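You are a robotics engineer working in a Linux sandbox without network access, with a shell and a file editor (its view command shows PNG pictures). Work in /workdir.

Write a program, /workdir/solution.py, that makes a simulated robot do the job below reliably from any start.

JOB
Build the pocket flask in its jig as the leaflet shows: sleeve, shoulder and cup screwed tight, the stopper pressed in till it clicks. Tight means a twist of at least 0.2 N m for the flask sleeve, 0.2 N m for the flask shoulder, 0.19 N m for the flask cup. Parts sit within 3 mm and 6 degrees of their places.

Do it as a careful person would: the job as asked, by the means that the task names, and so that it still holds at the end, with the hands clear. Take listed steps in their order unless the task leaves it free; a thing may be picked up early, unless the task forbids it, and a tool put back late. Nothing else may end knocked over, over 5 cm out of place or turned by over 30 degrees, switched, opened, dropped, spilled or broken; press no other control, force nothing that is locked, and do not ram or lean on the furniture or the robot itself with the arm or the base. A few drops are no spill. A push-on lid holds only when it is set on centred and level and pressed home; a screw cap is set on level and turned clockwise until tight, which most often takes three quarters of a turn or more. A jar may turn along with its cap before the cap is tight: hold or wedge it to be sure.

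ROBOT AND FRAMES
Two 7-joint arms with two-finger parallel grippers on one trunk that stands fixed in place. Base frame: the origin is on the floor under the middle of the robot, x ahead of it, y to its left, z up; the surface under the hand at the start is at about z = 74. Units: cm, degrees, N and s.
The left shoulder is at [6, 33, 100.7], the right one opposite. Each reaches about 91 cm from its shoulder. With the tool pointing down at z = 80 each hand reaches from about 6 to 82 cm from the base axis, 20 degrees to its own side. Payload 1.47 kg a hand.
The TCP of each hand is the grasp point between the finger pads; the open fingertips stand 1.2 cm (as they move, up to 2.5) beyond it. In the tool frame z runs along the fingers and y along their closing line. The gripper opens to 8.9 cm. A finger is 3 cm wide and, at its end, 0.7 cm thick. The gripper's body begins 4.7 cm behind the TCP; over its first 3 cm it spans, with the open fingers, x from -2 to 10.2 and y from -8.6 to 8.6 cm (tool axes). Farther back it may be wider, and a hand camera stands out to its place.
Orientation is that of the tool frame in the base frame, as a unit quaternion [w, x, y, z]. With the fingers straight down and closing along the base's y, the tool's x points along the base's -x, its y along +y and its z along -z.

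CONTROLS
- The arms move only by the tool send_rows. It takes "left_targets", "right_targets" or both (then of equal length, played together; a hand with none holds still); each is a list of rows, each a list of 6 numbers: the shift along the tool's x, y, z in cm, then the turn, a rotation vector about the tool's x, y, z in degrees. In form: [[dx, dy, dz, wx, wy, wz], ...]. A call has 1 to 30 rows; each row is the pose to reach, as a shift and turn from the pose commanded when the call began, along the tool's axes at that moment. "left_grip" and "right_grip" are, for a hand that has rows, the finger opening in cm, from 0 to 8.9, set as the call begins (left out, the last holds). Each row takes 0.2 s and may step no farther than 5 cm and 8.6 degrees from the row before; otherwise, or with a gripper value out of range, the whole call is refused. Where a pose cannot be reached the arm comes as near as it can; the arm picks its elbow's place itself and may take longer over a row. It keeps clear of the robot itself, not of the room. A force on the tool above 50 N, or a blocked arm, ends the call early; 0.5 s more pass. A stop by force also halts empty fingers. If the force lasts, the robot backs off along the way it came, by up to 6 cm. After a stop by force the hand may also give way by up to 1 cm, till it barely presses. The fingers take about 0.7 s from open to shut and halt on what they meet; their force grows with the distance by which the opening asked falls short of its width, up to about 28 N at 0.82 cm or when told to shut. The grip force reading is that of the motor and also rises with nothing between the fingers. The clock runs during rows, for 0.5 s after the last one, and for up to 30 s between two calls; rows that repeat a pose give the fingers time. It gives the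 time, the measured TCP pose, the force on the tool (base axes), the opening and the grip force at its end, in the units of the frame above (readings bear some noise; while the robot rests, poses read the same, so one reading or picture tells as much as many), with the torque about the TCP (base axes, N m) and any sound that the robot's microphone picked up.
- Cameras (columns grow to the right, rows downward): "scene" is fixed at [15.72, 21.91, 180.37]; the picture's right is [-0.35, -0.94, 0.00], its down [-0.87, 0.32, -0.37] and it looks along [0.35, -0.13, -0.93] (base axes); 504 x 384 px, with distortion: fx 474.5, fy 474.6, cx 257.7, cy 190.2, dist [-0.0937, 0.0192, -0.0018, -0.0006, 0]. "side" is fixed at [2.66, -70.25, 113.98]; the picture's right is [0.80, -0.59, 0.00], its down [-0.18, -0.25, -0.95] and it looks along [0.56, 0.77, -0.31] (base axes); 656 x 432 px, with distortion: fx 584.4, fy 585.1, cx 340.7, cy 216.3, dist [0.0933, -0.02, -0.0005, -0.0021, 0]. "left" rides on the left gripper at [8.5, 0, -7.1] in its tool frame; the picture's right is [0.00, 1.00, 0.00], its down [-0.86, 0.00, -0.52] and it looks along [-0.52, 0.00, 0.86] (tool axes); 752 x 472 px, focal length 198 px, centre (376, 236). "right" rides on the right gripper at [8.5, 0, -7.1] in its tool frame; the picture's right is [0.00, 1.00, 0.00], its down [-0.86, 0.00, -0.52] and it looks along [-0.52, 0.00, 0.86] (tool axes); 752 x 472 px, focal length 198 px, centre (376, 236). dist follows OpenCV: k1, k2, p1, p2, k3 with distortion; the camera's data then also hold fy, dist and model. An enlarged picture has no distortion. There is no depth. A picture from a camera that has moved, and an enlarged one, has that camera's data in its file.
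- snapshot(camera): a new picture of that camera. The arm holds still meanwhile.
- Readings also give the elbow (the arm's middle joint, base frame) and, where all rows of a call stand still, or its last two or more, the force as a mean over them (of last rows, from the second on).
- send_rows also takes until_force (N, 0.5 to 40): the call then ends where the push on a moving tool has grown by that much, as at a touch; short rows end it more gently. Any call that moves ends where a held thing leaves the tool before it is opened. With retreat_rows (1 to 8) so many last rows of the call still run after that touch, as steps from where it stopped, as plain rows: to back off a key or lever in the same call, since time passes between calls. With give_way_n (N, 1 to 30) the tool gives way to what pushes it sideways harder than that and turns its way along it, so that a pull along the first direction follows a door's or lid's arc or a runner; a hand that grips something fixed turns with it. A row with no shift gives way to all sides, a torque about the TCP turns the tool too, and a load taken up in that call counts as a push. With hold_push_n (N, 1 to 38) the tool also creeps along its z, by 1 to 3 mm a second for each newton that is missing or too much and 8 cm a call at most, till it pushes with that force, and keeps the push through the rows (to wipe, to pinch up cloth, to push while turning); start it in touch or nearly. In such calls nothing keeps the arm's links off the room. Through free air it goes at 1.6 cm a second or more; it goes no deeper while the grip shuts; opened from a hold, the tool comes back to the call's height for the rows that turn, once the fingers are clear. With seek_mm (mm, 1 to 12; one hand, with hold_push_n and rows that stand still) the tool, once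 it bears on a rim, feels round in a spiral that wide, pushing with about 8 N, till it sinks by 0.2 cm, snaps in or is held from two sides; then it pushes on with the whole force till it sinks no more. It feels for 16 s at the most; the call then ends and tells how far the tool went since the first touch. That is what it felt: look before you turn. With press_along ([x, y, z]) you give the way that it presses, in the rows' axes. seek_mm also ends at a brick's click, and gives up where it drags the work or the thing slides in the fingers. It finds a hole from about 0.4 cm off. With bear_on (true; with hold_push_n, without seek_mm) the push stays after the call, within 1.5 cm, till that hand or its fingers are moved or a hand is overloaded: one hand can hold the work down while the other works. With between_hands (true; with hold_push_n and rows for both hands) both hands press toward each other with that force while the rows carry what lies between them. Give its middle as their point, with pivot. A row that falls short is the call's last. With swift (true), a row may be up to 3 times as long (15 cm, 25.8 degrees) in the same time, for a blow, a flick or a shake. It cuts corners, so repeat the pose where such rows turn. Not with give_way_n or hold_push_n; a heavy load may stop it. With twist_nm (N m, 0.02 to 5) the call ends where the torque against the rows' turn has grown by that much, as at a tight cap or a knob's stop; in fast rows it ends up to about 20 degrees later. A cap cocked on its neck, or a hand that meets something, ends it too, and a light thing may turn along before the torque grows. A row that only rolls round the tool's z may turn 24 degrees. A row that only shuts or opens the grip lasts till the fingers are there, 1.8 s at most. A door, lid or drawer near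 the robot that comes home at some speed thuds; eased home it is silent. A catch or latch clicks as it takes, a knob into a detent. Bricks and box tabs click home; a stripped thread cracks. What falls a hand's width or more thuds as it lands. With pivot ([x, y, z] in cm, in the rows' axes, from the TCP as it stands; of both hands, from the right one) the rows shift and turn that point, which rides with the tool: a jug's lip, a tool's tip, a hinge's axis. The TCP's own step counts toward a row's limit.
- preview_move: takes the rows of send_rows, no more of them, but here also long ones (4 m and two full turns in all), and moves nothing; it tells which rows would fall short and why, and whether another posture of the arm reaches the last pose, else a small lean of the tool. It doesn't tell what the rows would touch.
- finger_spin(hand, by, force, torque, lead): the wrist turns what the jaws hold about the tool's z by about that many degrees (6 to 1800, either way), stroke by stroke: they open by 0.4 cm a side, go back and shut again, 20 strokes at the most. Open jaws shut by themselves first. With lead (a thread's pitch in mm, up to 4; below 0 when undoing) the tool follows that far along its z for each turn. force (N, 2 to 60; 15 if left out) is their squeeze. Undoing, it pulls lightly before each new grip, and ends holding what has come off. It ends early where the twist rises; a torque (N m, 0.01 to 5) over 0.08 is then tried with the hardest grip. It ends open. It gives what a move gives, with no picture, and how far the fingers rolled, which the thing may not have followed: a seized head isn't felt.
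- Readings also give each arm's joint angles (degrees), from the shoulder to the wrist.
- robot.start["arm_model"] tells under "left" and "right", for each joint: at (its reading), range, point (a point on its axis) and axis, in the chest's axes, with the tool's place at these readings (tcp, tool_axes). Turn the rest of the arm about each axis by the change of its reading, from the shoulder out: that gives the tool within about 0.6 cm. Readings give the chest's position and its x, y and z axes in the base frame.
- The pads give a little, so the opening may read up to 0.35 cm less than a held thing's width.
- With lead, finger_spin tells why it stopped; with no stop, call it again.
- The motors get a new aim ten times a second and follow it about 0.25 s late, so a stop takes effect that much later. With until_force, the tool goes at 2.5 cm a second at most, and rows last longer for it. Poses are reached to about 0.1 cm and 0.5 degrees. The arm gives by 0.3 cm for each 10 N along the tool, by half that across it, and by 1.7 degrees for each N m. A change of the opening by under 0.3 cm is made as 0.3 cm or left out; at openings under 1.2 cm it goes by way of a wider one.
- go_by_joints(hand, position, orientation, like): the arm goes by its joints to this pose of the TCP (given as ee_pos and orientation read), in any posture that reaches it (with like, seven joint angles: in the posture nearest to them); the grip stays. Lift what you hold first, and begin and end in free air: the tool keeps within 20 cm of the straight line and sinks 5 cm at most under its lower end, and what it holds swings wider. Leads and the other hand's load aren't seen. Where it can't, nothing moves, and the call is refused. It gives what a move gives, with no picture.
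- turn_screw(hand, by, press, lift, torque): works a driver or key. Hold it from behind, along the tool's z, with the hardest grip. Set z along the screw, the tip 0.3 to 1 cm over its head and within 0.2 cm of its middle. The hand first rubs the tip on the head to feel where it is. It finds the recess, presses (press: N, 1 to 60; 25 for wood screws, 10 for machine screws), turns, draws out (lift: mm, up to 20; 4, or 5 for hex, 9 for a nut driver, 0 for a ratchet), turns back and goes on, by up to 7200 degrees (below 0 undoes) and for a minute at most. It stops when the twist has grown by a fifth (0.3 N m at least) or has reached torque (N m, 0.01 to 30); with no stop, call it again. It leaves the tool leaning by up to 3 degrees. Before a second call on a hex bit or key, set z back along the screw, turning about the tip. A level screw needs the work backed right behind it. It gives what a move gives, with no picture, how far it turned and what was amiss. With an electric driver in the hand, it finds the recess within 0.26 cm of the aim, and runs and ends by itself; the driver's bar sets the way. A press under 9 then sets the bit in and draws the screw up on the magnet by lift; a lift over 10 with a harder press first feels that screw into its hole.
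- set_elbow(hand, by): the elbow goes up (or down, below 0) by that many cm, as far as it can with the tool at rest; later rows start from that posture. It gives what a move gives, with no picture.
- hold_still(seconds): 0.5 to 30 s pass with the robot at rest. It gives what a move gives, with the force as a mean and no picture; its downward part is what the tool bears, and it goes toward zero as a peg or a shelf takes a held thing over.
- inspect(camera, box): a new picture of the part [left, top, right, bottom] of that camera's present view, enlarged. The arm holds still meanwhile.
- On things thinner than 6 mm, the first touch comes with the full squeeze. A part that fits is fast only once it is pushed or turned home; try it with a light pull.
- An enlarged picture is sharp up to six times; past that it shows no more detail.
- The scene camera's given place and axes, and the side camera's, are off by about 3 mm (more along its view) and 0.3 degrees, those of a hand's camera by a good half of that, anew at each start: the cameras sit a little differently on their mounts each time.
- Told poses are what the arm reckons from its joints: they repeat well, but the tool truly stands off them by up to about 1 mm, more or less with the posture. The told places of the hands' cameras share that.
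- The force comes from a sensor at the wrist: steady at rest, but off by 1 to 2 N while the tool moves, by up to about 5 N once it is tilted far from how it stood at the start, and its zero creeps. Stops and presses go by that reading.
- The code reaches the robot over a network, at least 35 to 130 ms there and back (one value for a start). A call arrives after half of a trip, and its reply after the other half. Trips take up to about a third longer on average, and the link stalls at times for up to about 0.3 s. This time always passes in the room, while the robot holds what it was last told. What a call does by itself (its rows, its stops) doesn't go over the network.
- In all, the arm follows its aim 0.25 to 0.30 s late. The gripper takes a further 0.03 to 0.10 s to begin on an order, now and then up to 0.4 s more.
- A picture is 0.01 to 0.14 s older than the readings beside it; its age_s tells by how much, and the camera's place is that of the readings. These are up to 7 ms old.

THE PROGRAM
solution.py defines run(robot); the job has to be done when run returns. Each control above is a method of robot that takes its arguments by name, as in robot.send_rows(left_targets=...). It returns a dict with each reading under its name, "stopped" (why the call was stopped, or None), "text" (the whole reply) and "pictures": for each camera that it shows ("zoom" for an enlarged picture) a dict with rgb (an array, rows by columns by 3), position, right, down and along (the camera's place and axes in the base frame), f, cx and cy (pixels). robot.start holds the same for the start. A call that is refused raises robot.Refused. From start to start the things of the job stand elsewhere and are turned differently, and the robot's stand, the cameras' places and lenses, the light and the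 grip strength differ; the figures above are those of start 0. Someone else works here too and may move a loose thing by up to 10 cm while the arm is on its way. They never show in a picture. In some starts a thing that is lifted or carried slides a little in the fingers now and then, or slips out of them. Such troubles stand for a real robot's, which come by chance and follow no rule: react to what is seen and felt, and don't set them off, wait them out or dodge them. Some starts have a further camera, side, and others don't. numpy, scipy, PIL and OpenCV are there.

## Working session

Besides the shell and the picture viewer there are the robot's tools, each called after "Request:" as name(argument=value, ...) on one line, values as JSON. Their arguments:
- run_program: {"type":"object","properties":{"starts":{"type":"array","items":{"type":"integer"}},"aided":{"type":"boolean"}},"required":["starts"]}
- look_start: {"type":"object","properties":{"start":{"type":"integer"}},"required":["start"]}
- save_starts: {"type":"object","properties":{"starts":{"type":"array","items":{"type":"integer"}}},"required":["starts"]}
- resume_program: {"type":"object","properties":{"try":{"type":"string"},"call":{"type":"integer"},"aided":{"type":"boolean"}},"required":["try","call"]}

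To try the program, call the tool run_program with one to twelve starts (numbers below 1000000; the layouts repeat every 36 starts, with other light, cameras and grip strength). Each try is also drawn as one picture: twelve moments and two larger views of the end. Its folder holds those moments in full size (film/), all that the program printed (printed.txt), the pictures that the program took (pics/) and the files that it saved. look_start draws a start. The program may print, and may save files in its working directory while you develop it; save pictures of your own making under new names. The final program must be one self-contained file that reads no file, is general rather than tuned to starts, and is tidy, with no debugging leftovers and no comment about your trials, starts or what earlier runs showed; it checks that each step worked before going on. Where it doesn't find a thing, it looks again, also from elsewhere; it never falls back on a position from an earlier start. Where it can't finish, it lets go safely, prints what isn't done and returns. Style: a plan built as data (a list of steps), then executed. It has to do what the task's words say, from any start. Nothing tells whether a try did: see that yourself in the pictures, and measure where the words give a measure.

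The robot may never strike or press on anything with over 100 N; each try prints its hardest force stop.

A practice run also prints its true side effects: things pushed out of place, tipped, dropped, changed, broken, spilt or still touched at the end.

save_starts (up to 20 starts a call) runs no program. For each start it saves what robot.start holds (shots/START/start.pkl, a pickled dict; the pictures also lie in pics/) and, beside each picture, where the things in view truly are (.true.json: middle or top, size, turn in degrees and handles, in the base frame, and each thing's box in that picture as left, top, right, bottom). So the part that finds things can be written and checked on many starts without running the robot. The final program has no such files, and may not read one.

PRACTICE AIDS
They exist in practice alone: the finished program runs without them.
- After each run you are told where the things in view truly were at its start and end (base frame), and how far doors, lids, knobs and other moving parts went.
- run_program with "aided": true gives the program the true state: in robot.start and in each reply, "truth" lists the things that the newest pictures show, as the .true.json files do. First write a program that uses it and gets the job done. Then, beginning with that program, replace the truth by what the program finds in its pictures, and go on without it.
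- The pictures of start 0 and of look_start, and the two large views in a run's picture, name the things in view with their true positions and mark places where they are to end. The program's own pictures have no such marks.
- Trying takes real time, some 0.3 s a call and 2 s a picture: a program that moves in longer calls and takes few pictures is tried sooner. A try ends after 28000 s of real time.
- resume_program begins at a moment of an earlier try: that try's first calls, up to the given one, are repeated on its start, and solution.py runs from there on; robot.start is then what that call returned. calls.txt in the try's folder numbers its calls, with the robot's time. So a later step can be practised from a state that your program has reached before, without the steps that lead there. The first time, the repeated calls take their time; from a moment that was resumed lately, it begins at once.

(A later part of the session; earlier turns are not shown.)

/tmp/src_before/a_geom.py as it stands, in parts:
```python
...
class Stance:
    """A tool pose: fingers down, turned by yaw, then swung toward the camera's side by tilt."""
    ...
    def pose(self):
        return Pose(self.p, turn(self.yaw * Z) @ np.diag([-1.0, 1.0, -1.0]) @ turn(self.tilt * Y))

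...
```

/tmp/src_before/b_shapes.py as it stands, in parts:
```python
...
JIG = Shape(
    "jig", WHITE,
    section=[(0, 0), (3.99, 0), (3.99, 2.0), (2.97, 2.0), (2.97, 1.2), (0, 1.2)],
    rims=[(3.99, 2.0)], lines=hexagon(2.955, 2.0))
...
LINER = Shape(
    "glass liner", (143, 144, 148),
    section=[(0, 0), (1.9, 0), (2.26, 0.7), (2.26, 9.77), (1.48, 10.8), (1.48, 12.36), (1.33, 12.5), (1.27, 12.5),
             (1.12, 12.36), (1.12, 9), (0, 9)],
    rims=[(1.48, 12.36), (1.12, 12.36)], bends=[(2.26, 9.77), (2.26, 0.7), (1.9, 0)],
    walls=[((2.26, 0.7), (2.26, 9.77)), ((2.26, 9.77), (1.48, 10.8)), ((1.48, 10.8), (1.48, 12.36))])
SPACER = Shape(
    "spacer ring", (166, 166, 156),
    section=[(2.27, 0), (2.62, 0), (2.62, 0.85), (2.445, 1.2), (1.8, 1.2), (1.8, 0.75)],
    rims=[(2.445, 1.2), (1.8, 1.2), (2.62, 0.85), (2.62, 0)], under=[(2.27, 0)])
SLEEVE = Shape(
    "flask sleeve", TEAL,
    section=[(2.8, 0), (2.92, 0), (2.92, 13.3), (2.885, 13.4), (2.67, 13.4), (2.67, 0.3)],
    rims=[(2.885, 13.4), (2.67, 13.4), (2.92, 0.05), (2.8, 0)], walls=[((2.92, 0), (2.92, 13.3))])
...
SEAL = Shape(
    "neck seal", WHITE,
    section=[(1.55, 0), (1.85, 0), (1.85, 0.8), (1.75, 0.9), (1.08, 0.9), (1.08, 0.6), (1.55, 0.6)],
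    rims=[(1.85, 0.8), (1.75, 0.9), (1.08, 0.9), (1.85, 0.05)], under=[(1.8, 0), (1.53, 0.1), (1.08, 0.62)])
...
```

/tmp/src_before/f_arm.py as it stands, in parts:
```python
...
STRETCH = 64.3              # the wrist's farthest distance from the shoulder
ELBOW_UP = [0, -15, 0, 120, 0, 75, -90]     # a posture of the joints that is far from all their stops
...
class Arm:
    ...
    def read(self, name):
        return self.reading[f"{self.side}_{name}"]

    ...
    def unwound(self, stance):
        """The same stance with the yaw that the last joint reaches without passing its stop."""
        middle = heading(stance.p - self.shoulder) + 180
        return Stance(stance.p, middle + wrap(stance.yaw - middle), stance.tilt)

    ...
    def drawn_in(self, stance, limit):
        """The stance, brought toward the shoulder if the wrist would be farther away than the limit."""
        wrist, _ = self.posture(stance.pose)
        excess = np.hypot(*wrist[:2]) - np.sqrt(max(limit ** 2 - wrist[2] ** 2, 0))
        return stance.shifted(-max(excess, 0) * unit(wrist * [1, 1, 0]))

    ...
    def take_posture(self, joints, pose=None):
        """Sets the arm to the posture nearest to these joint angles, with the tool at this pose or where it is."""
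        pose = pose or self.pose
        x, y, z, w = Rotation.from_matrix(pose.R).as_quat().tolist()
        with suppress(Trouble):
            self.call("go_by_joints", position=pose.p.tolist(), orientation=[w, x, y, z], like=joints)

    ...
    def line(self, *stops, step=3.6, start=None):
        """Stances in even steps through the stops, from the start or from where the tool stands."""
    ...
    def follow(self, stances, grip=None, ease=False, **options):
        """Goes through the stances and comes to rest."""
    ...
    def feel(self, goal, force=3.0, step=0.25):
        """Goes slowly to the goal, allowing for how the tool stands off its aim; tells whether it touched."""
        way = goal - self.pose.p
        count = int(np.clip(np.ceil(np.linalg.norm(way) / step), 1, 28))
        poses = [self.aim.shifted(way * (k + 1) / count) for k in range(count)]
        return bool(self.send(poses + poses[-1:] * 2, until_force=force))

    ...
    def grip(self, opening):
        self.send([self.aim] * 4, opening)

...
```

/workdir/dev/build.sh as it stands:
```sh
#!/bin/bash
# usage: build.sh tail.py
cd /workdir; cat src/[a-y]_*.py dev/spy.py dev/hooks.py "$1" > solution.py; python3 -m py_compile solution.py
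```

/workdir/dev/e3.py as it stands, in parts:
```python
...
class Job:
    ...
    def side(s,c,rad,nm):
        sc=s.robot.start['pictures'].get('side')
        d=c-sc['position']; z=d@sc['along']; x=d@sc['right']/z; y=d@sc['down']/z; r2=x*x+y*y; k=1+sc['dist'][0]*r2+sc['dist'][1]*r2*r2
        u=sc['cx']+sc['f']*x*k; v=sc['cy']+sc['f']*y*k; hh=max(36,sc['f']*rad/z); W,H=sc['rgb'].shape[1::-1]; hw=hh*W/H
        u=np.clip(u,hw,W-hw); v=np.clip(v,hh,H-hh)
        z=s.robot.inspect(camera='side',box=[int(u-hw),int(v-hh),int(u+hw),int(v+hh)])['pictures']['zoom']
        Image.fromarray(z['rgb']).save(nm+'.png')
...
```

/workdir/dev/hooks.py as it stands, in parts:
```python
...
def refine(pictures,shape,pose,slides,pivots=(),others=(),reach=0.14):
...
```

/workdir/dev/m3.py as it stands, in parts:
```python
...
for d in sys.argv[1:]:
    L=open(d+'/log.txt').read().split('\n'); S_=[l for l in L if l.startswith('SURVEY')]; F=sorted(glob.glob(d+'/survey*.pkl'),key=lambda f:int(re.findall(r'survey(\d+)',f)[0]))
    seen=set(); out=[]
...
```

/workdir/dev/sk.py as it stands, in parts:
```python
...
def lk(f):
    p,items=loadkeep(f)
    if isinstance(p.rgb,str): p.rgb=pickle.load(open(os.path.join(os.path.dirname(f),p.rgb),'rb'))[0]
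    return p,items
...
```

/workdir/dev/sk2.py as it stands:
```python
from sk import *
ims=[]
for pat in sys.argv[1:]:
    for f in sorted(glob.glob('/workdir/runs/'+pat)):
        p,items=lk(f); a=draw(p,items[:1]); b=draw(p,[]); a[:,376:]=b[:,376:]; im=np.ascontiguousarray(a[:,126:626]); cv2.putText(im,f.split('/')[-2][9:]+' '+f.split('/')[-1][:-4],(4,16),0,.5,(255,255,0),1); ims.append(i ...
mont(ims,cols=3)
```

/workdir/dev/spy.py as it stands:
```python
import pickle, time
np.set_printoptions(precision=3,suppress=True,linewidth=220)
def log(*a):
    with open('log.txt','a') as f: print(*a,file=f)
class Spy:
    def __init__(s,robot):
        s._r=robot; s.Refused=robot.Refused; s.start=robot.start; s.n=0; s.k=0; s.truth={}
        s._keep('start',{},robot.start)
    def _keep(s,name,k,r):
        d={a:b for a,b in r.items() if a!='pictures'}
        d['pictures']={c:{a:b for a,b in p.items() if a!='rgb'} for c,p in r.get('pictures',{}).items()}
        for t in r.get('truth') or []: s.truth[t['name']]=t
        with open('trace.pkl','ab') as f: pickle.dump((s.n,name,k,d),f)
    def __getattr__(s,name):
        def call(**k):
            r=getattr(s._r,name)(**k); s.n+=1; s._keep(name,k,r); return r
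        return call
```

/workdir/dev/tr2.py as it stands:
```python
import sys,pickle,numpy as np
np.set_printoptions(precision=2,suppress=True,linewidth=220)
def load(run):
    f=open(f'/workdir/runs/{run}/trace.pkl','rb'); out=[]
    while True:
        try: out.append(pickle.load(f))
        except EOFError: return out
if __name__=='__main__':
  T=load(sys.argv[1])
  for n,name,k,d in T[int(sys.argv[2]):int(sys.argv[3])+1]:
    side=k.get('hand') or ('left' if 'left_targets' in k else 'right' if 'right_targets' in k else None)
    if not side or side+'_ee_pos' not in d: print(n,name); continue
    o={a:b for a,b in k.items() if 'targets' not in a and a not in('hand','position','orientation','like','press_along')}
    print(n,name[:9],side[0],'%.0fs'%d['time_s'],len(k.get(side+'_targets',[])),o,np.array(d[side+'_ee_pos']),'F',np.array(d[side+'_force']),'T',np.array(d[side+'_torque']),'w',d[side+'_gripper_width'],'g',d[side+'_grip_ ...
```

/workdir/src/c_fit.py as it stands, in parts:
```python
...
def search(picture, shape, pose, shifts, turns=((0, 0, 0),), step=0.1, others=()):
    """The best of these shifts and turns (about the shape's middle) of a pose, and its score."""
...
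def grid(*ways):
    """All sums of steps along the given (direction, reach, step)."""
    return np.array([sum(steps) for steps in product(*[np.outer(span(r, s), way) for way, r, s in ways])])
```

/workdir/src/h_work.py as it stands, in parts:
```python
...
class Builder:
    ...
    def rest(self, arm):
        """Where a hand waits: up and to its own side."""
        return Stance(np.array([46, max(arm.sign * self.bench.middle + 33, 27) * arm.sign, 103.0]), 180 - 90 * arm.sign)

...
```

View /workdir/m.png

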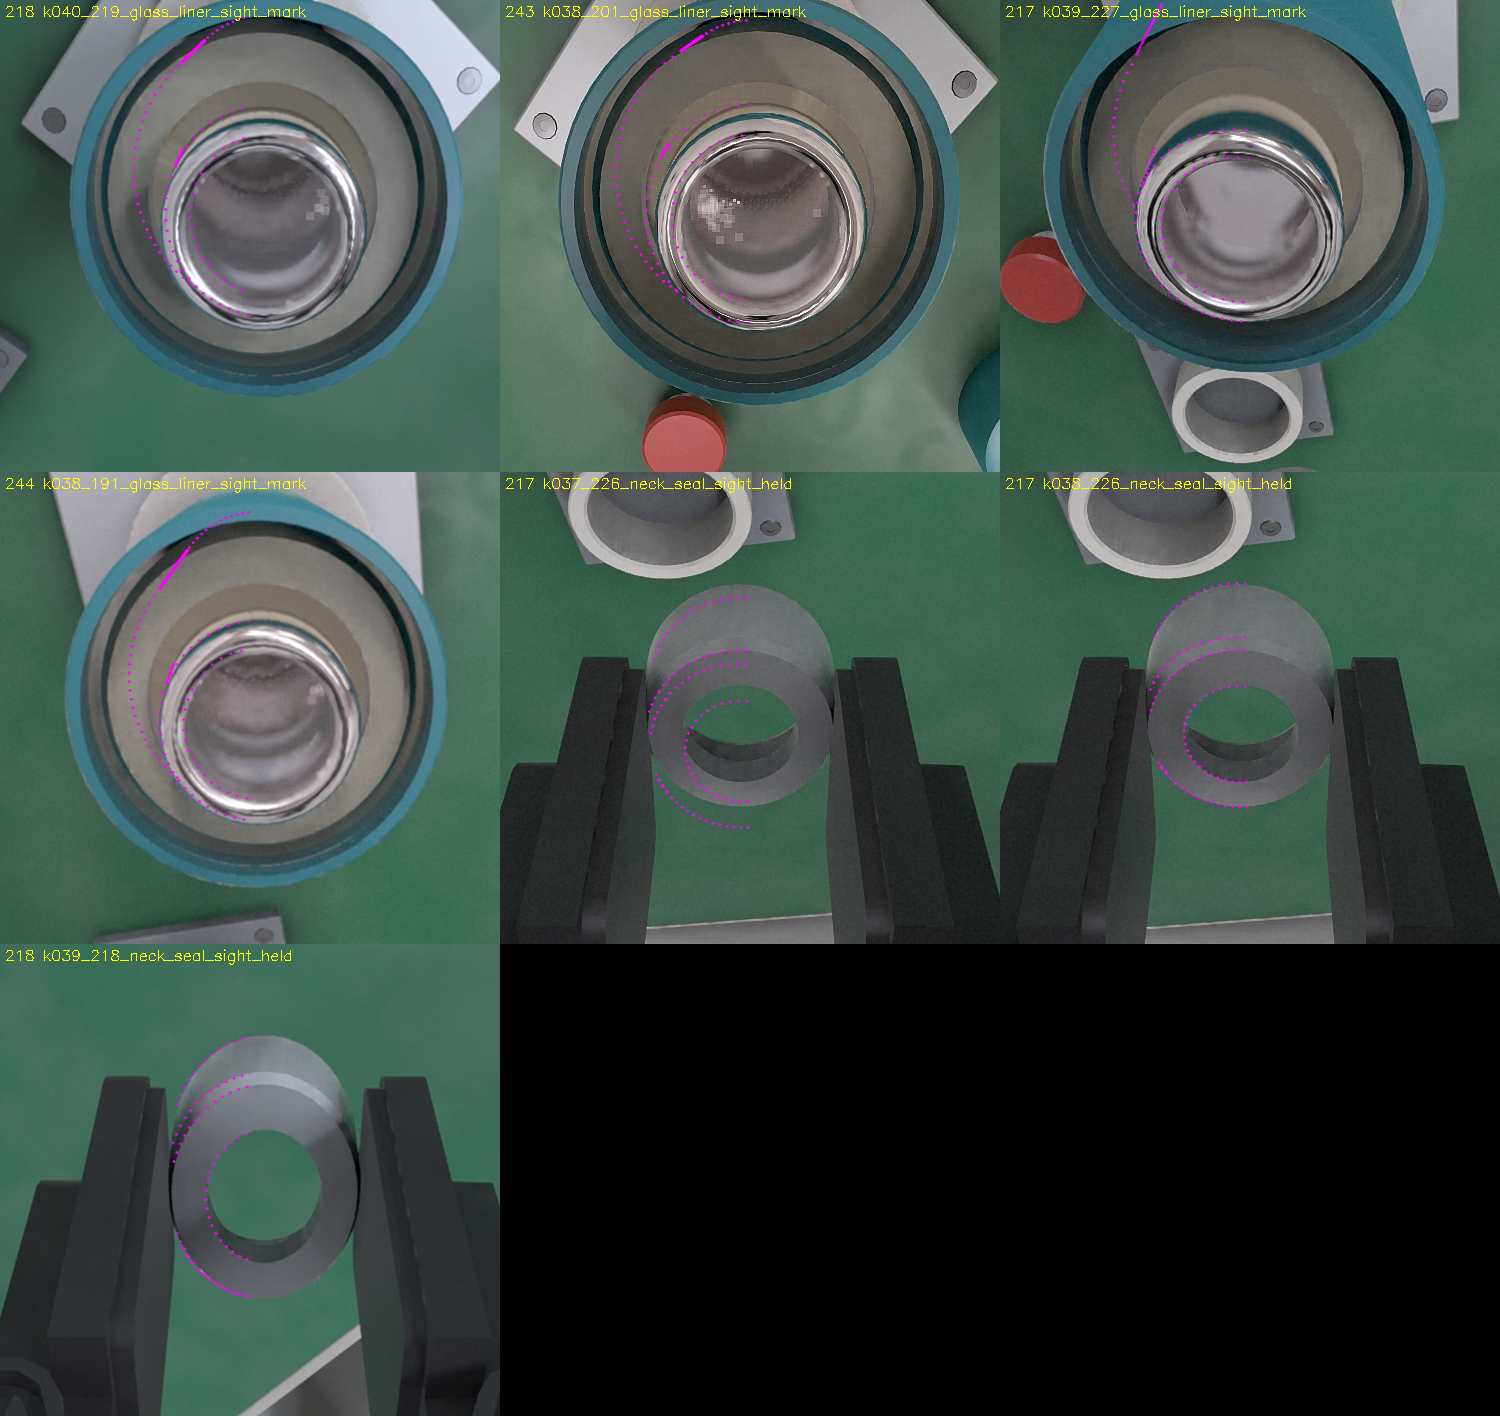

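```bash
cd /workdir/dev; cat sk.py | head -20; cat > s1.py <<'P'
from sk import *
import re
NECK=replace(LINER,bends=(),walls=(),rims=[(1.48,12.36)])
ims=[]
for d in sorted(glob.glob('/workdir/runs/030_start*')+glob.glob('/workdir/runs/026_start*')+glob.glob('/workdir/runs/029_start*')):
    if not os.path.exists(d+'/log.txt'): continue
    L=open(d+'/log.txt').read().split('\n')
    for i,l in enumerate(L):
        if 'glass_liner_sight_mark' in l and 'SLIP' not in L[i-1]+L[i-2]+L[i-3]:
            p,items=lk(d+'/'+l.split()[1]+'.pkl'); D=dict(items)
            if SEAL not in D or SLEEVE not in D: continue
            chk=[x for x in L[i:i+9] if ' check ' in x]
            j=[k for k,x in enumerate(L[i:i+12]) if 'TROUBLE' in x or ' way ' in x][0]; chk=[x for x in L[i:i+j] if ' check ' in x]
            if not chk: continue
            c=max(chk,key=lambda x:float(x.split()[-1])).split(']')[-1].split()
            T=p.tool; across=T.R[:,1]; ahead=np.cross(across,Z); out=[]
            for S in (SLEEVE,SPACER):
                oth=[(a,b) for a,b in items if a is not S]
                g,_=search(p,S,D[S],grid((X,.3,.05),(Y,.3,.05)),step=.05,others=oth); f=refine([p],S,g,[.2*X,.2*Y],others=oth,reach=.08)
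                e=D[LINER].p-f.pose.p; out.append('%s %.2f (%5.2f %5.2f)'%(S.name[:2],f.match,e@ahead,e@across))
            print(d[-3:],'tilt %3.0f'%np.degrees(np.arctan2(T.R[2,0],-T.R[2,2])),'liner',l.split()[-1],*out,'-> tilt',c[0],c[2])
P
python3 s1.py
```

```text
import sys
from lib import *
def lk(f):
    p,items=loadkeep(f)
    if isinstance(p.rgb,str): p.rgb=pickle.load(open(os.path.join(os.path.dirname(f),p.rgb),'rb'))[0]
    return p,items
if __name__=='__main__':
    ims=[]
    for pat in sys.argv[1:]:
        for f in sorted(glob.glob('/workdir/runs/'+pat)):
            p,items=lk(f); im=draw(p,items[:1]); cv2.putText(im,f.split('/')[-2][4:]+' '+f.split('/')[-1][:-4],(4,16),0,.55,(255,255,0),1); ims.append(im)
    mont(ims,cols=2)
145 tilt -15 liner 0.83 fl 0.67 ( 0.05 -0.06) sp 0.93 ( 0.03 -0.04) -> tilt 12.1 0.9
150 tilt  15 liner 0.82 fl 0.72 (-0.08  0.03) sp 0.94 (-0.02  0.01) -> tilt 0.2 0.9
156 tilt -15 liner 0.68 fl 0.86 ( 0.07  0.04) sp 0.84 ( 0.06 -0.03) -> tilt 0.3 0.91
158 tilt  15 liner 0.81 fl 0.92 (-0.07  0.05) sp 0.99 (-0.04  0.07) -> tilt 0.2 0.75
162 tilt  15 liner 0.74 fl 0.85 (-0.02 -0.06) sp 0.94 ( 0.00 -0.02) -> tilt 13.7 0.91
163 tilt  -0 liner 0.45 fl 0.94 (-0.10 -0.08) sp 0.90 (-0.10 -0.09) -> tilt 0.7 0.89
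166 tilt  -0 liner 0.61 fl 0.45 ( 0.02 -0.03) sp 0.83 ( 0.01 -0.00) -> tilt 0.9 0.94
167 tilt   8 liner 0.78 fl 0.91 ( 0.02  0.03) sp 0.98 ( 0.02  0.04) -> tilt 8.7 0.97
180 tilt  -0 liner 0.73 fl 0.61 (-0.04  0.03) sp 0.91 ( 0.03  0.05) -> tilt 0.4 0.88
190 tilt   8 liner 0.81 fl 0.90 ( 0.02  0.03) sp 1.00 ( 0.03  0.10) -> tilt 0.4 0.85
196 tilt   0 liner 0.48 fl 0.83 (-0.09 -0.08) sp 0.91 (-0.12 -0.07) -> tilt 35.6 0.57
200 tilt  -0 liner 0.62 fl 0.69 (-0.03 -0.10) sp 0.64 (-0.01 -0.12) -> tilt 13.0 0.92
207 tilt  30 liner 0.75 fl 0.82 ( 0.09 -0.03) sp 0.99 ( 0.14  0.04) -> tilt 26.3 0.92
217 tilt -15 liner 0.78 fl 0.76 (-0.02 -0.05) sp 0.91 ( 0.01 -0.05) -> tilt 28.4 0.78
218 tilt   0 liner 0.51 fl 0.84 (-0.16  0.03) sp 0.86 (-0.17  0.09) -> tilt 38.4 0.92
224 tilt  -0 liner 0.56 fl 0.97 (-0.05  0.02) sp 0.92 (-0.02  0.01) -> tilt 0.3 0.92
230 tilt  15 liner 0.79 fl 0.91 (-0.04  0.06) sp 0.97 (-0.00  0.00) -> tilt 0.1 0.81
231 tilt   8 liner 0.80 fl 0.89 (-0.01 -0.01) sp 0.95 (-0.05 -0.04) -> tilt 21.4 0.54
234 tilt  15 liner 0.81 fl 0.98 ( 0.02 -0.05) sp 0.85 ( 0.02  0.00) -> tilt 10.2 0.86
239 tilt   8 liner 0.79 fl 0.96 (-0.03 -0.05) sp 0.99 ( 0.01 -0.03) -> tilt 12.1 0.94
241 tilt   8 liner 0.83 fl 0.94 (-0.06 -0.05) sp 0.77 ( 0.01 -0.02) -> tilt 0.6 0.9
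243 tilt  -0 liner 0.51 fl 0.95 (-0.15 -0.10) sp 0.97 (-0.16 -0.14) -> tilt 15.1 0.93
244 tilt  -0 liner 0.56 fl 0.71 (-0.03  0.05) sp 0.82 (-0.02  0.03) -> tilt 0.3 0.88
245 tilt   8 liner 0.80 fl 0.92 ( 0.05 -0.02) sp 0.96 ( 0.01  0.04) -> tilt 10.6 0.95
249 tilt  15 liner 0.82 fl 0.94 (-0.02 -0.04) sp 0.99 (-0.00 -0.01) -> tilt 0.5 0.76
```

```bash
cd /workdir/dev; cat > s2.py <<'P'
from sk import *
import re
for d in sorted(glob.glob('/workdir/runs/030_start*')+glob.glob('/workdir/runs/026_start*')+glob.glob('/workdir/runs/029_start*')):
    if not os.path.exists(d+'/log.txt'): continue
    L=open(d+'/log.txt').read().split('\n')
    for i,l in enumerate(L):
        if 'glass_liner_sight_mark' in l and 'SLIP' not in L[i-1]+L[i-2]+L[i-3]:
            p,items=lk(d+'/'+l.split()[1]+'.pkl'); D=dict(items)
            if SEAL not in D or SLEEVE not in D: continue
            j=[k for k,x in enumerate(L[i:i+12]) if 'TROUBLE' in x or ' way ' in x][0]; chk=[x for x in L[i:i+j] if ' check ' in x]
            if not chk: continue
            c=max(chk,key=lambda x:float(x.split()[-1])); v=lambda s:np.array([float(t) for t in s.split('[')[2].split(']')[0].split()])
            put=v([x for x in L[i:i+j] if ' put ' in x][0]); off=v(c)
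            T=p.tool; across=T.R[:,1]; ahead=np.cross(Z,across); S=SPACER; oth=[(a,b) for a,b in items if a is not S]
            g,_=search(p,S,D[S],grid((X,.3,.05),(Y,.3,.05)),step=.05,others=oth); f=refine([p],S,g,[.2*X,.2*Y],others=oth,reach=.08)
            m=f.pose.p-D[JIG].p
            w=[x for x in L[:i] if 'way neck' in x][-1]; side=w.split()[5]
            h=[x for x in L[i-3:i] if 'sight_held' in x]; mv=np.array([float(t) for t in h[0].split('[')[1].split(']')[0].split()])
            print(d[-3:],side[0],'lean %3.0f'%np.degrees(np.arctan2(T.R[2,0],-T.R[2,2])),'put-mark cam %5.2f acr %5.2f'%((put-m)@ahead,(put-m)@across),'z %.2f'%put[2],'held moved %5.2f %5.2f %5.2f m %s'%(mv@ahead,mv@across,mv[2],h[-1].split()[-1]),'-> off %5.2f %5.2f'%((off-m)@ahead,(off-m)@across),'tilt',c.split(']')[-1].split()[0])
P
python3 s2.py | sort -k4,4n
```

```text
145 r lean -15 put-mark cam -0.01 acr  0.06 z 17.41 held moved  0.03  0.01 -0.12 m 0.93 -> off -0.13  0.02 tilt 12.1
156 r lean -15 put-mark cam -0.04 acr  0.03 z 17.42 held moved -0.08  0.02 -0.08 m 0.92 -> off  0.01  0.01 tilt 0.3
217 r lean -15 put-mark cam -0.18 acr -0.07 z 17.43 held moved -0.01  0.03  0.01 m 0.91 -> off -0.47 -0.06 tilt 28.4
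163 l lean  -0 put-mark cam -0.10 acr  0.03 z 17.43 held moved -0.04  0.03 -0.07 m 0.93 -> off -0.03 -0.03 tilt 0.7
166 l lean  -0 put-mark cam  0.07 acr -0.01 z 17.40 held moved -0.02  0.00 -0.08 m 0.93 -> off -0.00  0.03 tilt 0.9
180 r lean  -0 put-mark cam -0.15 acr  0.08 z 17.34 held moved -0.03  0.03 -0.20 m 0.98 -> off -0.11  0.11 tilt 0.4
196 l lean   0 put-mark cam  0.20 acr -0.07 z 17.39 held moved -0.04  0.02 -0.14 m 0.95 -> off  1.22  0.43 tilt 35.6
200 l lean  -0 put-mark cam -0.04 acr -0.12 z 17.34 held moved -0.04  0.05 -0.14 m 0.96 -> off  0.00 -0.34 tilt 13.0
218 r lean   0 put-mark cam  0.18 acr  0.04 z 17.48 held moved -0.06  0.00 -0.23 m 0.96 -> off  0.38  0.42 tilt 38.4
224 l lean  -0 put-mark cam -0.00 acr  0.01 z 17.40 held moved  0.00  0.01 -0.16 m 0.97 -> off -0.02 -0.01 tilt 0.3
243 r lean  -0 put-mark cam  0.15 acr  0.01 z 17.43 held moved -0.09  0.04 -0.17 m 0.75 -> off  0.15 -0.20 tilt 15.1
244 r lean  -0 put-mark cam -0.02 acr  0.04 z 17.41 held moved -0.02  0.01 -0.17 m 0.96 -> off -0.02  0.09 tilt 0.3
167 r lean   8 put-mark cam -0.07 acr -0.17 z 17.44 held moved  0.00  0.00 -0.03 m 0.78 -> off -0.12 -0.12 tilt 8.7
190 r lean   8 put-mark cam  0.00 acr  0.03 z 17.46 held moved -0.04  0.01 -0.13 m 0.94 -> off  0.00  0.07 tilt 0.4
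231 r lean   8 put-mark cam -1.64 acr -0.12 z 18.70 held moved -0.16 -0.04 -0.02 m 0.56 -> off -1.86 -0.07 tilt 21.4
239 r lean   8 put-mark cam -0.11 acr -0.17 z 17.43 held moved -0.05  0.04 -0.19 m 0.64 -> off -0.06 -0.24 tilt 12.1
241 r lean   8 put-mark cam  0.04 acr -0.05 z 17.43 held moved -0.02  0.01 -0.11 m 0.98 -> off  0.07  0.02 tilt 0.6
245 l lean   8 put-mark cam -0.02 acr -0.01 z 17.38 held moved  0.05 -0.01 -0.11 m 0.95 -> off -0.12  0.19 tilt 10.6
150 r lean  15 put-mark cam  0.00 acr  0.05 z 17.45 held moved  0.04  0.00 -0.01 m 0.80 -> off -0.02 -0.06 tilt 0.2
158 r lean  15 put-mark cam  0.02 acr  0.07 z 17.43 held moved -0.02  0.01 -0.18 m 0.93 -> off  0.08  0.09 tilt 0.2
162 r lean  15 put-mark cam -0.03 acr -0.10 z 17.37 held moved -0.02  0.02 -0.06 m 0.87 -> off -0.05 -0.23 tilt 13.7
230 r lean  15 put-mark cam  0.03 acr  0.04 z 17.43 held moved  0.02  0.01 -0.19 m 0.94 -> off  0.08  0.01 tilt 0.1
234 r lean  15 put-mark cam -0.04 acr -0.10 z 17.41 held moved -0.04 -0.02 -0.23 m 0.93 -> off -0.03 -0.12 tilt 10.2
249 l lean  15 put-mark cam  0.02 acr -0.06 z 17.40 held moved  0.07 -0.04 -0.15 m 0.72 -> off  0.03  0.05 tilt 0.5
207 r lean  30 put-mark cam -0.15 acr -0.05 z 17.87 held moved  0.09 -0.05 -0.00 m 0.66 -> off -0.59 -0.01 tilt 26.3
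```

```bash
cd /workdir/dev; python3 tr2.py 030_start231 246 256 2>&1 | cut -c1-260; python3 sk2.py '030_start231/k*_251_*' '030_start239/k*_271_*' '030_start249/k*_297_*'
```

```text
246 send_rows r 658s 5 {} [ 66.09 -31.74  77.9 ] F [0.  0.4 0.3] T [-0.04 -0.01  0.02] w 5.24 g 0.0  
247 send_rows r 660s 5 {'until_force': 4} [ 66.01 -31.71  76.56] F [-0.1  0.5  0.3] T [-0.06 -0.02  0.03] w 5.24 g 0.0  
248 send_rows r 661s 4 {'right_grip': 2.3000000000000003} [ 66.11 -31.72  76.77] F [0.4 0.1 3.6] T [-0.05  0.01  0.02] w 2.41 g 2.6  
249 send_rows r 663s 5 {} [ 66.01 -31.67  79.62] F [-0.1  0.1  0.2] T [ 0.01 -0.02  0.02] w 2.37 g 2.5  
250 send_rows r 666s 13 {} [61.57 -3.76 95.77] F [0.2 0.3 0.4] T [-0.05  0.05  0.01] w 2.37 g 2.8  
251 inspect
252 inspect
253 send_rows r 668s 8 {} [65.25 -1.69 95.85] F [0.2 0.2 0.2] T [-0.02  0.03  0.02] w 2.37 g 2.5  
254 send_rows r 670s 15 {'until_force': 3} [65.37 -1.54 95.4 ] F [-0.1  0.2  0.4] T [-0.01 -0.01  0.02] w 2.37 g 2.2  
255 send_rows r 672s 4 {'right_grip': 3.72} [65.36 -1.55 95.35] F [-0.1  0.   0.4] T [-0.01 -0.02  0.01] w 3.76 g 0.1  
256 send_rows r 673s 4 {'right_grip': 4.9} [65.36 -1.56 95.35] F [-0.2  0.1  0.4] T [ 0.   -0.03  0.01] w 4.84 g 0.1  
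```

View /workdir/m.png

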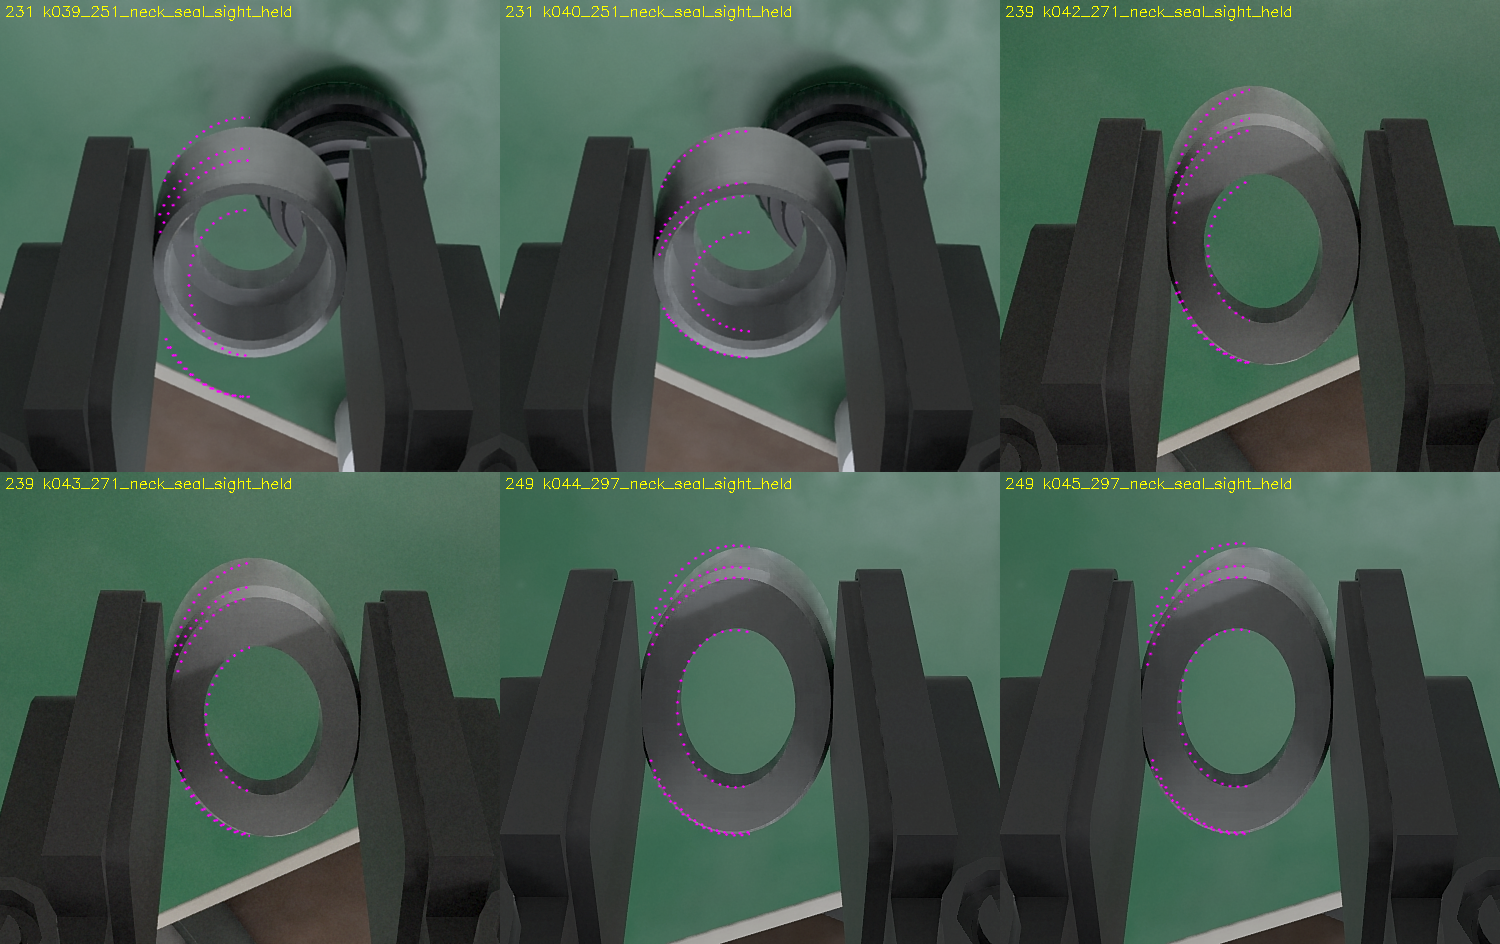

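```bash
cd /workdir; grep -h "loose neck" runs/030_start231/log.txt | head -3; cat > dev/e13.py <<'P'
def run(robot):
    _spy[0]=r=Spy(robot); b=Builder(r); rng=np.random.default_rng(1)
    for arm in b.arms: arm.take_posture(ELBOW_UP, b.rest(arm).pose)
    for arm in b.arms:
        for k in range(5):
            s=Stance(np.array([56+6*rng.random(),arm.sign*rng.uniform(0,10),100.]),rng.uniform(60,300),rng.choice([0,8,15]))
            s=arm.drawn_in(s,STRETCH-1)
            arm.follow(arm.line(arm.unwound(s)),2.3,ease=True)
            goal=s.p-1.2*Z; out=[]
            for i in range(5):
                arm.feel(goal,3,.2); out.append('%.2f'%np.hypot(*(arm.pose.p-goal)[:2])+'/%.2f'%(arm.pose.p-goal)[2])
            arm.grip(3.72); out.append('open %.2f'%np.hypot(*(arm.pose.p-goal)[:2]))
            print(arm.side,*out)
        arm.follow(arm.line(arm.unwound(b.rest(arm))),ease=True)
P
dev/build.sh dev/e13.py
```

```text
 [110 294s] loose neck seal [82.949 -8.294 74.45 ] [0. 0. 1.] 0.93
 [245 653s] loose neck seal [ 65.506 -32.048  74.334] [0.263 0.149 0.953] 0.64
 [309 822s] loose neck seal [61.2  -0.2  74.45] [0. 0. 1.] 0.0
```

Request:
run_program(starts=[0], aided=true)

```text
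start 0: the program ran to its end; ended at 142 s after 74 calls; force stops 0; side effects: none; picture: runs/031_start0/film.png
truly, at the start (base frame, cm): flask foot middle [37.0, 34.3, 75.6], turned 117.0 degrees; foot spring middle [69.8, 6.1, 74.8], turned 68.0 degrees; liner cushion middle [42.9, 25.8, 75.1], turned 94.0 degrees; slim glass liner middle [39.7, -7.7, 80.2], turned 60.0 degrees; spacer ring middle [40.5, 46.5, 74.6], turned 94.0 degrees; neck seal middle [66.1, -26.5, 74.4], turned -11.0 degrees; carrying ring middle [62.5, -15.6, 76.3], turned -90.0 degrees; inner beaker middle [49.5, -23.4, 75.3], turned 82.0 degrees; flask sleeve middle [59.3, 38.9, 76.9], turned -173.0 degrees; flask shoulder middle [53.8, -2.3, 76.0], turned 3.0 degrees; flask stopper middle [41.8, -18.6, 75.3], turned -74.0 degrees; flask cup middle [52.4, -10.5, 76.0], turned -106.0 degrees; temperature probe middle [45.7, -41.4, 74.7], turned 0.0 degrees; temperature probe middle [37.7, -41.4, 74.7], turned 0.0 degrees; temperature probe middle [41.7, -42.6, 74.7], turned 0.0 degrees; temperature probe middle [49.7, -42.6, 74.7], turned 0.0 degrees
truly, at the end (base frame, cm): flask foot middle [37.0, 34.3, 75.6], turned 117.0 degrees; foot spring middle [69.8, 6.1, 74.8], turned 68.0 degrees; liner cushion middle [42.9, 25.8, 75.1], turned 94.0 degrees; slim glass liner middle [39.7, -7.7, 80.2], turned 60.0 degrees; spacer ring middle [40.5, 46.5, 74.6], turned 94.0 degrees; neck seal middle [66.1, -26.5, 74.4], turned -11.0 degrees; carrying ring middle [62.5, -15.6, 76.3], turned -90.0 degrees; inner beaker middle [49.5, -23.4, 75.3], turned 82.0 degrees; flask sleeve middle [59.3, 38.9, 76.9], turned -173.0 degrees; flask shoulder middle [53.8, -2.3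, 76.0], turned 3.0 degrees; flask stopper middle [41.8, -18.6, 75.3], turned -74.0 degrees; flask cup middle [52.4, -10.5, 76.0], turned -106.0 degrees; test flask middle [64.5, -45.0, 83.9], turned -90.0 degrees; temperature probe middle [45.7, -41.4, 74.7], turned 0.0 degrees; temperature probe middle [49.7, -42.6, 74.7], turned 0.0 degrees; temperature probe middle [41.7, -42.6, 74.7], turned 0.0 degrees
left 0.07/0.00 0.06/0.03 0.05/0.03 0.08/-0.09 0.04/0.02 open 0.04
left 0.03/0.02 0.03/0.03 0.03/0.03 0.07/-0.07 0.03/0.03 open 0.03
left 0.02/0.01 0.02/0.01 0.02/0.01 0.05/-0.07 0.04/0.04 open 0.03
left 0.01/-0.04 0.02/-0.03 0.02/-0.03 0.00/0.05 0.00/0.05 open 0.03
left 0.02/-0.07 0.02/0.05 0.02/0.05 0.02/-0.05 0.03/0.00 open 0.02
right 0.01/-0.06 0.03/0.08 0.01/-0.06 0.08/0.04 0.01/0.07 open 0.01
right 0.01/-0.02 0.01/-0.01 0.01/-0.01 0.01/-0.01 0.01/-0.01 open 0.01
right 0.02/0.06 0.08/-0.04 0.04/-0.02 0.05/0.08 0.04/0.00 open 0.04
right 0.00/-0.02 0.01/0.00 0.01/0.00 0.01/0.00 0.00/0.00 open 0.00
right 0.02/-0.04 0.08/-0.01 0.02/0.09 0.03/-0.02 0.03/-0.02 open 0.03
```

```bash
cd /workdir; grep -n "def seat" -A32 src/h_work.py; for d in 217 218; do echo "== $d"; grep -v "^    " runs/030_start$d/log.txt | awk '/TROUBLE neck/{f=1} f' | sed -E 's/ +/ /g' | cut -c1-130 | head -22; done
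```

```text
344:    def seat(self, way):
345-        """Brings the held part over the jig and lowers it onto its seat, feeling for the way in if it bears on a rim."""
346-        step, arm, part = way.step, way.arm, way.step.part
347-        top, rest = self.bench.top, BENCH + step.seat + step.early
348-        overs = [arm.drawn_in(aside(step.stance(Pose(np.r_[arm.axis[:2], top + rise]), way.put_yaw, way.lean)), STRETCH)
349-                 for rise in np.arange(1.7, 14)]
350-        room = self.bench.room([over.pose for over in overs], self.balls(arm, arm.opening))
351-        for _ in range(3):
352-            self.travel(arm, overs[np.minimum(room, 1).argmax()])
353-            self.sight_held()
354-            axis = self.sight_mark()
355-            facing = heading(self.held.R[:, 0])
356-            turn_by = (wrap(heading(self.jig.R[:, 0]) - facing, 60) if part is FOOT
357-                       else 0 if step.way_round is None else wrap(step.way_round - facing))
358-            stance = self.level(np.r_[axis, top + 0.6], turn_by)
359-            arm.move(stance.at_height(max(stance.p[2] + 1.1, arm.aim.p[2])), stance, step=1.5)
360-            lowest = rest if part is SPRING or step.soft else rest - 0.4
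361-            self.lower(axis, lowest, force=3)
362-            self.note("put", self.held.p - arm.axis, arm.force)
363-            if self.held.p[2] > rest + 0.2 and not step.soft:
364-                self.lower(axis, lowest, force=9)
365-                self.note("firm", self.held.p - arm.axis, arm.force)
366-            if self.held.p[2] > rest + 0.25 and not step.soft:
367-                arm.bear(8, rows=5, seek_mm=3)
368-                self.note("seek", self.held.p - arm.axis, arm.force, arm.reading["stopped"])
369-            if self.held.p[2] < rest + 0.3 or step.soft:
370-                return
371-            arm.move(arm.stance.shifted((top + 1.7 - self.held.p[2]) * Z), step=1.0)
372-        raise Trouble("it does not go down to its seat")
373-
374-    def press(self):
375-        arm = self.holder
376-        for force in (24, 30, 36):
== 217
 [237 640s] TROUBLE neck seal it sits askew
 [242 658s] TROUBLE neck seal stopped in row 3 (left hand): the held thing left the tool; the commanded pose is now the measured o
 [253 688s] check [ 0.204 -0.184 -0.229] 1.0 -0.0 0.39
 [255 698s] check [ 0.271 -1.491 1.191] 18.0 -1.2 0.56
SURVEY [66.516 3.993] wall 53.6 rack -49.2 leaflet 17.3 neck seal [61.4 4.6 75.8] [61.4 0.6 75.8] [67.6 19.2 75.8] [ 68.6 -22. 75.
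 [290 777s] loose neck seal [61.4 4.6 74.45] [0. 0. 1.] 0.0
 [293 787s] loose neck seal [60.12 3.069 77.51 ] [ 0.983 -0.001 0.184] 0.62
 [293 787s] TROUBLE neck seal it cannot be stood up
SURVEY [66.516 3.993] wall 53.6 rack -49.2 leaflet 17.3 neck seal [61.4 4.2 75.8] [64. 9.2 75.8] [61.4 0.2 75.8] [68.6 9.2 75.8] [
 [327 866s] loose neck seal [61.4 4.2 74.45] [0. 0. 1.] 0.0
 [330 877s] loose neck seal [64.142 2.562 75.232] [0.52 0.542 0.661] 0.46
 [333 886s] loose neck seal [64. 9.2 74.45] [0. 0. 1.] 0.0
 [336 897s] loose neck seal [63.875 10.123 74.388] [-0.002 -0.971 -0.238] 0.61
 [336 897s] TROUBLE neck seal it cannot be stood up
SURVEY [66.516 3.993] wall 53.8 rack -49.2 leaflet 17.1 neck seal [61.2 1.6 75.8] [61.2 5.6 75.8] [82. -2.2 75.8] [82.6 4. 75.8] [
 [371 978s] loose neck seal [61.563 0.77 74.869] [-0.946 -0.002 -0.324] 0.81
 [371 978s] TROUBLE neck seal it cannot be stood up
SURVEY [66.516 3.993] wall 53.6 rack -49.2 leaflet 17.3 neck seal [61.4 4.2 75.8] [61.4 0.2 75.8] [ 68.6 -21.4 75.8] [67.6 19.2 75
 [405 1057s] loose neck seal [61.4 4.2 74.45] [0. 0. 1.] 0.0
 [408 1067s] loose neck seal [63.923 2.346 75.714] [-0.526 -0.52 -0.673] 0.42
 [411 1075s] loose neck seal [61.153 2.045 75.949] [-0.925 -0.002 -0.379] 0.79
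 [411 1075s] way neck seal right [ 6.779 89. 0.113 311.917] [50.638 3.856 74.752]
== 218
 [225 620s] TROUBLE neck seal it sits askew
 [230 635s] TROUBLE neck seal stopped in row 3 (right hand): the held thing left the tool; the commanded pose is now the measured 
 [240 666s] check [ 0.037 -0.739 0.086] 34.9 0.3 0.91
 [245 678s] TROUBLE neck seal stopped in row 3 (right hand): the held thing left the tool; the commanded pose is now the measured 
 [255 709s] check [ 0.023 -0.756 0.079] 34.8 0.6 0.93
 [260 722s] TROUBLE neck seal stopped in row 3 (right hand): the held thing left the tool; the commanded pose is now the measured 
 [270 752s] check [ 0.125 -0.831 0.073] 36.2 2.6 0.92
 [275 766s] TROUBLE neck seal stopped in row 3 (right hand): the held thing left the tool; the commanded pose is now the measured 
 [285 797s] check [ 0.349 -0.754 0.043] 38.4 5.7 0.96
 [290 810s] TROUBLE neck seal stopped in row 3 (right hand): the held thing left the tool; the commanded pose is now the measured 
 [300 841s] check [ 0.637 -0.574 0.053] 33.4 5.3 0.95
 [305 854s] TROUBLE neck seal stopped in row 3 (right hand): the held thing left the tool; the commanded pose is now the measured 
 [316 888s] check [ 0.161 -0.116 0.113] 2.3 0.0 0.49
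 [318 898s] check [ 0.291 -0.295 0.262] 3.0 -0.0 0.5
SURVEY [66.536 -5.997] wall 53.8 rack -49.0 leaflet 21.9 neck seal [61. -5.2 75.8] [61. -9.2 75.8] [ 71.4 -53. 75.8] [86.6 0.8 75.
 [354 984s] loose neck seal [61. -5.2 74.45] [0. 0. 1.] 0.0
 [357 995s] loose neck seal [60.793 -4.692 76.755] [-0.919 -0.002 -0.393] 0.63
 [357 995s] way neck seal left [ 5.737 89. 0.096 48.068] [50.658 -3.861 74.752]
 [360 1004s] loose neck seal [61.891 -2.351 75.001] [-0.653 0.001 -0.757] 0.79
 [362 1012s] TROUBLE neck seal the fingers met something beside it
SURVEY [66.536 -5.997] wall 53.8 rack -49.0 leaflet 21.9 neck seal [61.2 -5.2 75.8] [ 68.6 -21.6 75.8] [61.2 -9.2 75.8] [ 68.6 -25
 [397 1092s] loose neck seal [61.2 -5.2 74.45] [0. 0. 1.] 0.0
```

```bash
cd /workdir/runs; for d in 239 249; do grep -v "^    " 030_start$d/log.txt | sed -E 's/ +/ /g' | cut -c1-150 | awk '{print} /way flask foot/{n++} /put/{exit}' | head -14; echo; done; grep -A3 "way glass liner" 030_start249/log.txt | grep -v "^    " | head -3;  grep -B3 "lies otherwise" 030_start249/log.txt | grep -v "^    "| head -4
```

```text
SURVEY [66.4 -1. ] wall 54.0 rack -49.2 leaflet 22.6 flask foot [58.8 20.8 75.6] [79.8 50.4 76.9] [61.2 50.4 76.9] [67.4 50.4 76.9] [74.8 50.4 76.9]
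 [38 83s] loose glass liner [73.004 -9.006 80.25 ] [0. 0. 1.] 0.64
 [43 99s] loose flask foot [60.548 22.495 77.382] [ 0.094 0.553 -0.828] 0.2
 [46 111s] loose flask foot [58.484 22.405 76.238] [-0.131 -0.55 -0.825] 0.1
 [50 140s] loose flask foot [79.377 53.559 75.252] [-0.004 -0.668 -0.744] 0.56
 [65 198s] TROUBLE flask foot it cannot be stood up
SURVEY [66.421 -0.99 ] wall 53.8 rack -49.2 leaflet 22.6 flask foot [61.2 30. 75.6] [78.6 50. 76.9] [63.2 50. 76.9] [83.6 50. 76.9] [73. 50. 76.9]
 [100 273s] loose glass liner [72.942 -9.109 80.25 ] [0. 0. 1.] 0.62
 [105 289s] loose flask foot [61.181 29.733 75.6 ] [0. 0. 1.] 0.92
 [105 289s] way flask foot left [ 0.619 0. 70. 70. ] [66.421 -0.99 75.2 ]
 [108 297s] loose flask foot [61.169 29.711 75.6 ] [0. 0. 1.] 0.89
 [111 302s] grip 5.76 22.5 [ 0.06 -0.09 0.62]
 [118 313s] put [ 0.027 -0.033 1.149] [-0.2 0. 1. ]

SURVEY [66.4 -1. ] wall 53.8 rack -49.0 leaflet 15.8 flask foot [49. 2.4 75.6] [79.2 50.4 76.9] [60. 50.4 76.9] [74.2 50.4 76.9] [65. 50.4 76.9]
 [37 90s] loose glass liner [73.134 5.449 76.675] [ 0.498 -0.859 0.115] 0.7
 [40 95s] loose flask foot [49.024 2.157 75.6 ] [0. 0. 1.] 0.92
 [52 146s] way flask foot left [ 0.601 0. 20. 20. ] [66.477 -0.976 75.2 ]
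 [56 158s] loose flask foot [50.225 0.637 75.961] [ 0.423 -0.395 0.815] 0.11
 [56 158s] TROUBLE flask foot the flask foot does not show where it was looked for
SURVEY [66.477 -0.976] wall 53.6 rack -49.0 leaflet 15.9 flask foot [48.6 -4.4 75.6] [ 72.6 -48.4 76.9] [81. 50. 76.9] [62. 50. 76.9] [72.8 50. 76.9]
 [90 246s] loose glass liner [73.06 5.639 76.725] [ 0.5 -0.859 0.111] 0.73
 [93 252s] loose flask foot [48.428 -4.401 75.6 ] [0. 0. 1.] 0.91
 [93 252s] way flask foot right [ 0.577 0. 100. 100. ] [66.477 -0.976 75.2 ]
 [97 276s] loose flask foot [48.518 -4.498 75.6 ] [0. 0. 1.] 0.96
 [100 282s] grip 5.8 22.3 [0.08 0.28 0.49]
 [107 294s] put [ 0.011 -0.032 1.156] [0.5 0. 0.3]

 [144 364s] way glass liner left [  4.123  95.    120.219  94.718] [49.963 13.253 76.26 ]
 [147 370s] loose glass liner [73.163  5.683 76.152] [ 0.505 -0.863  0.001] 0.58
 [150 377s] grip 4.45 27.5 [ 0.09 -0.41 -0.43]
 [170 421s] way neck seal left [  3.419   0.    130.    130.   ] [52.477  7.024 74.   ]
 [173 434s] loose neck seal [63.712  2.794 75.759] [-0.44   0.432  0.787] 1.0
 [173 434s] TROUBLE glass liner it lies otherwise than it seemed to
```

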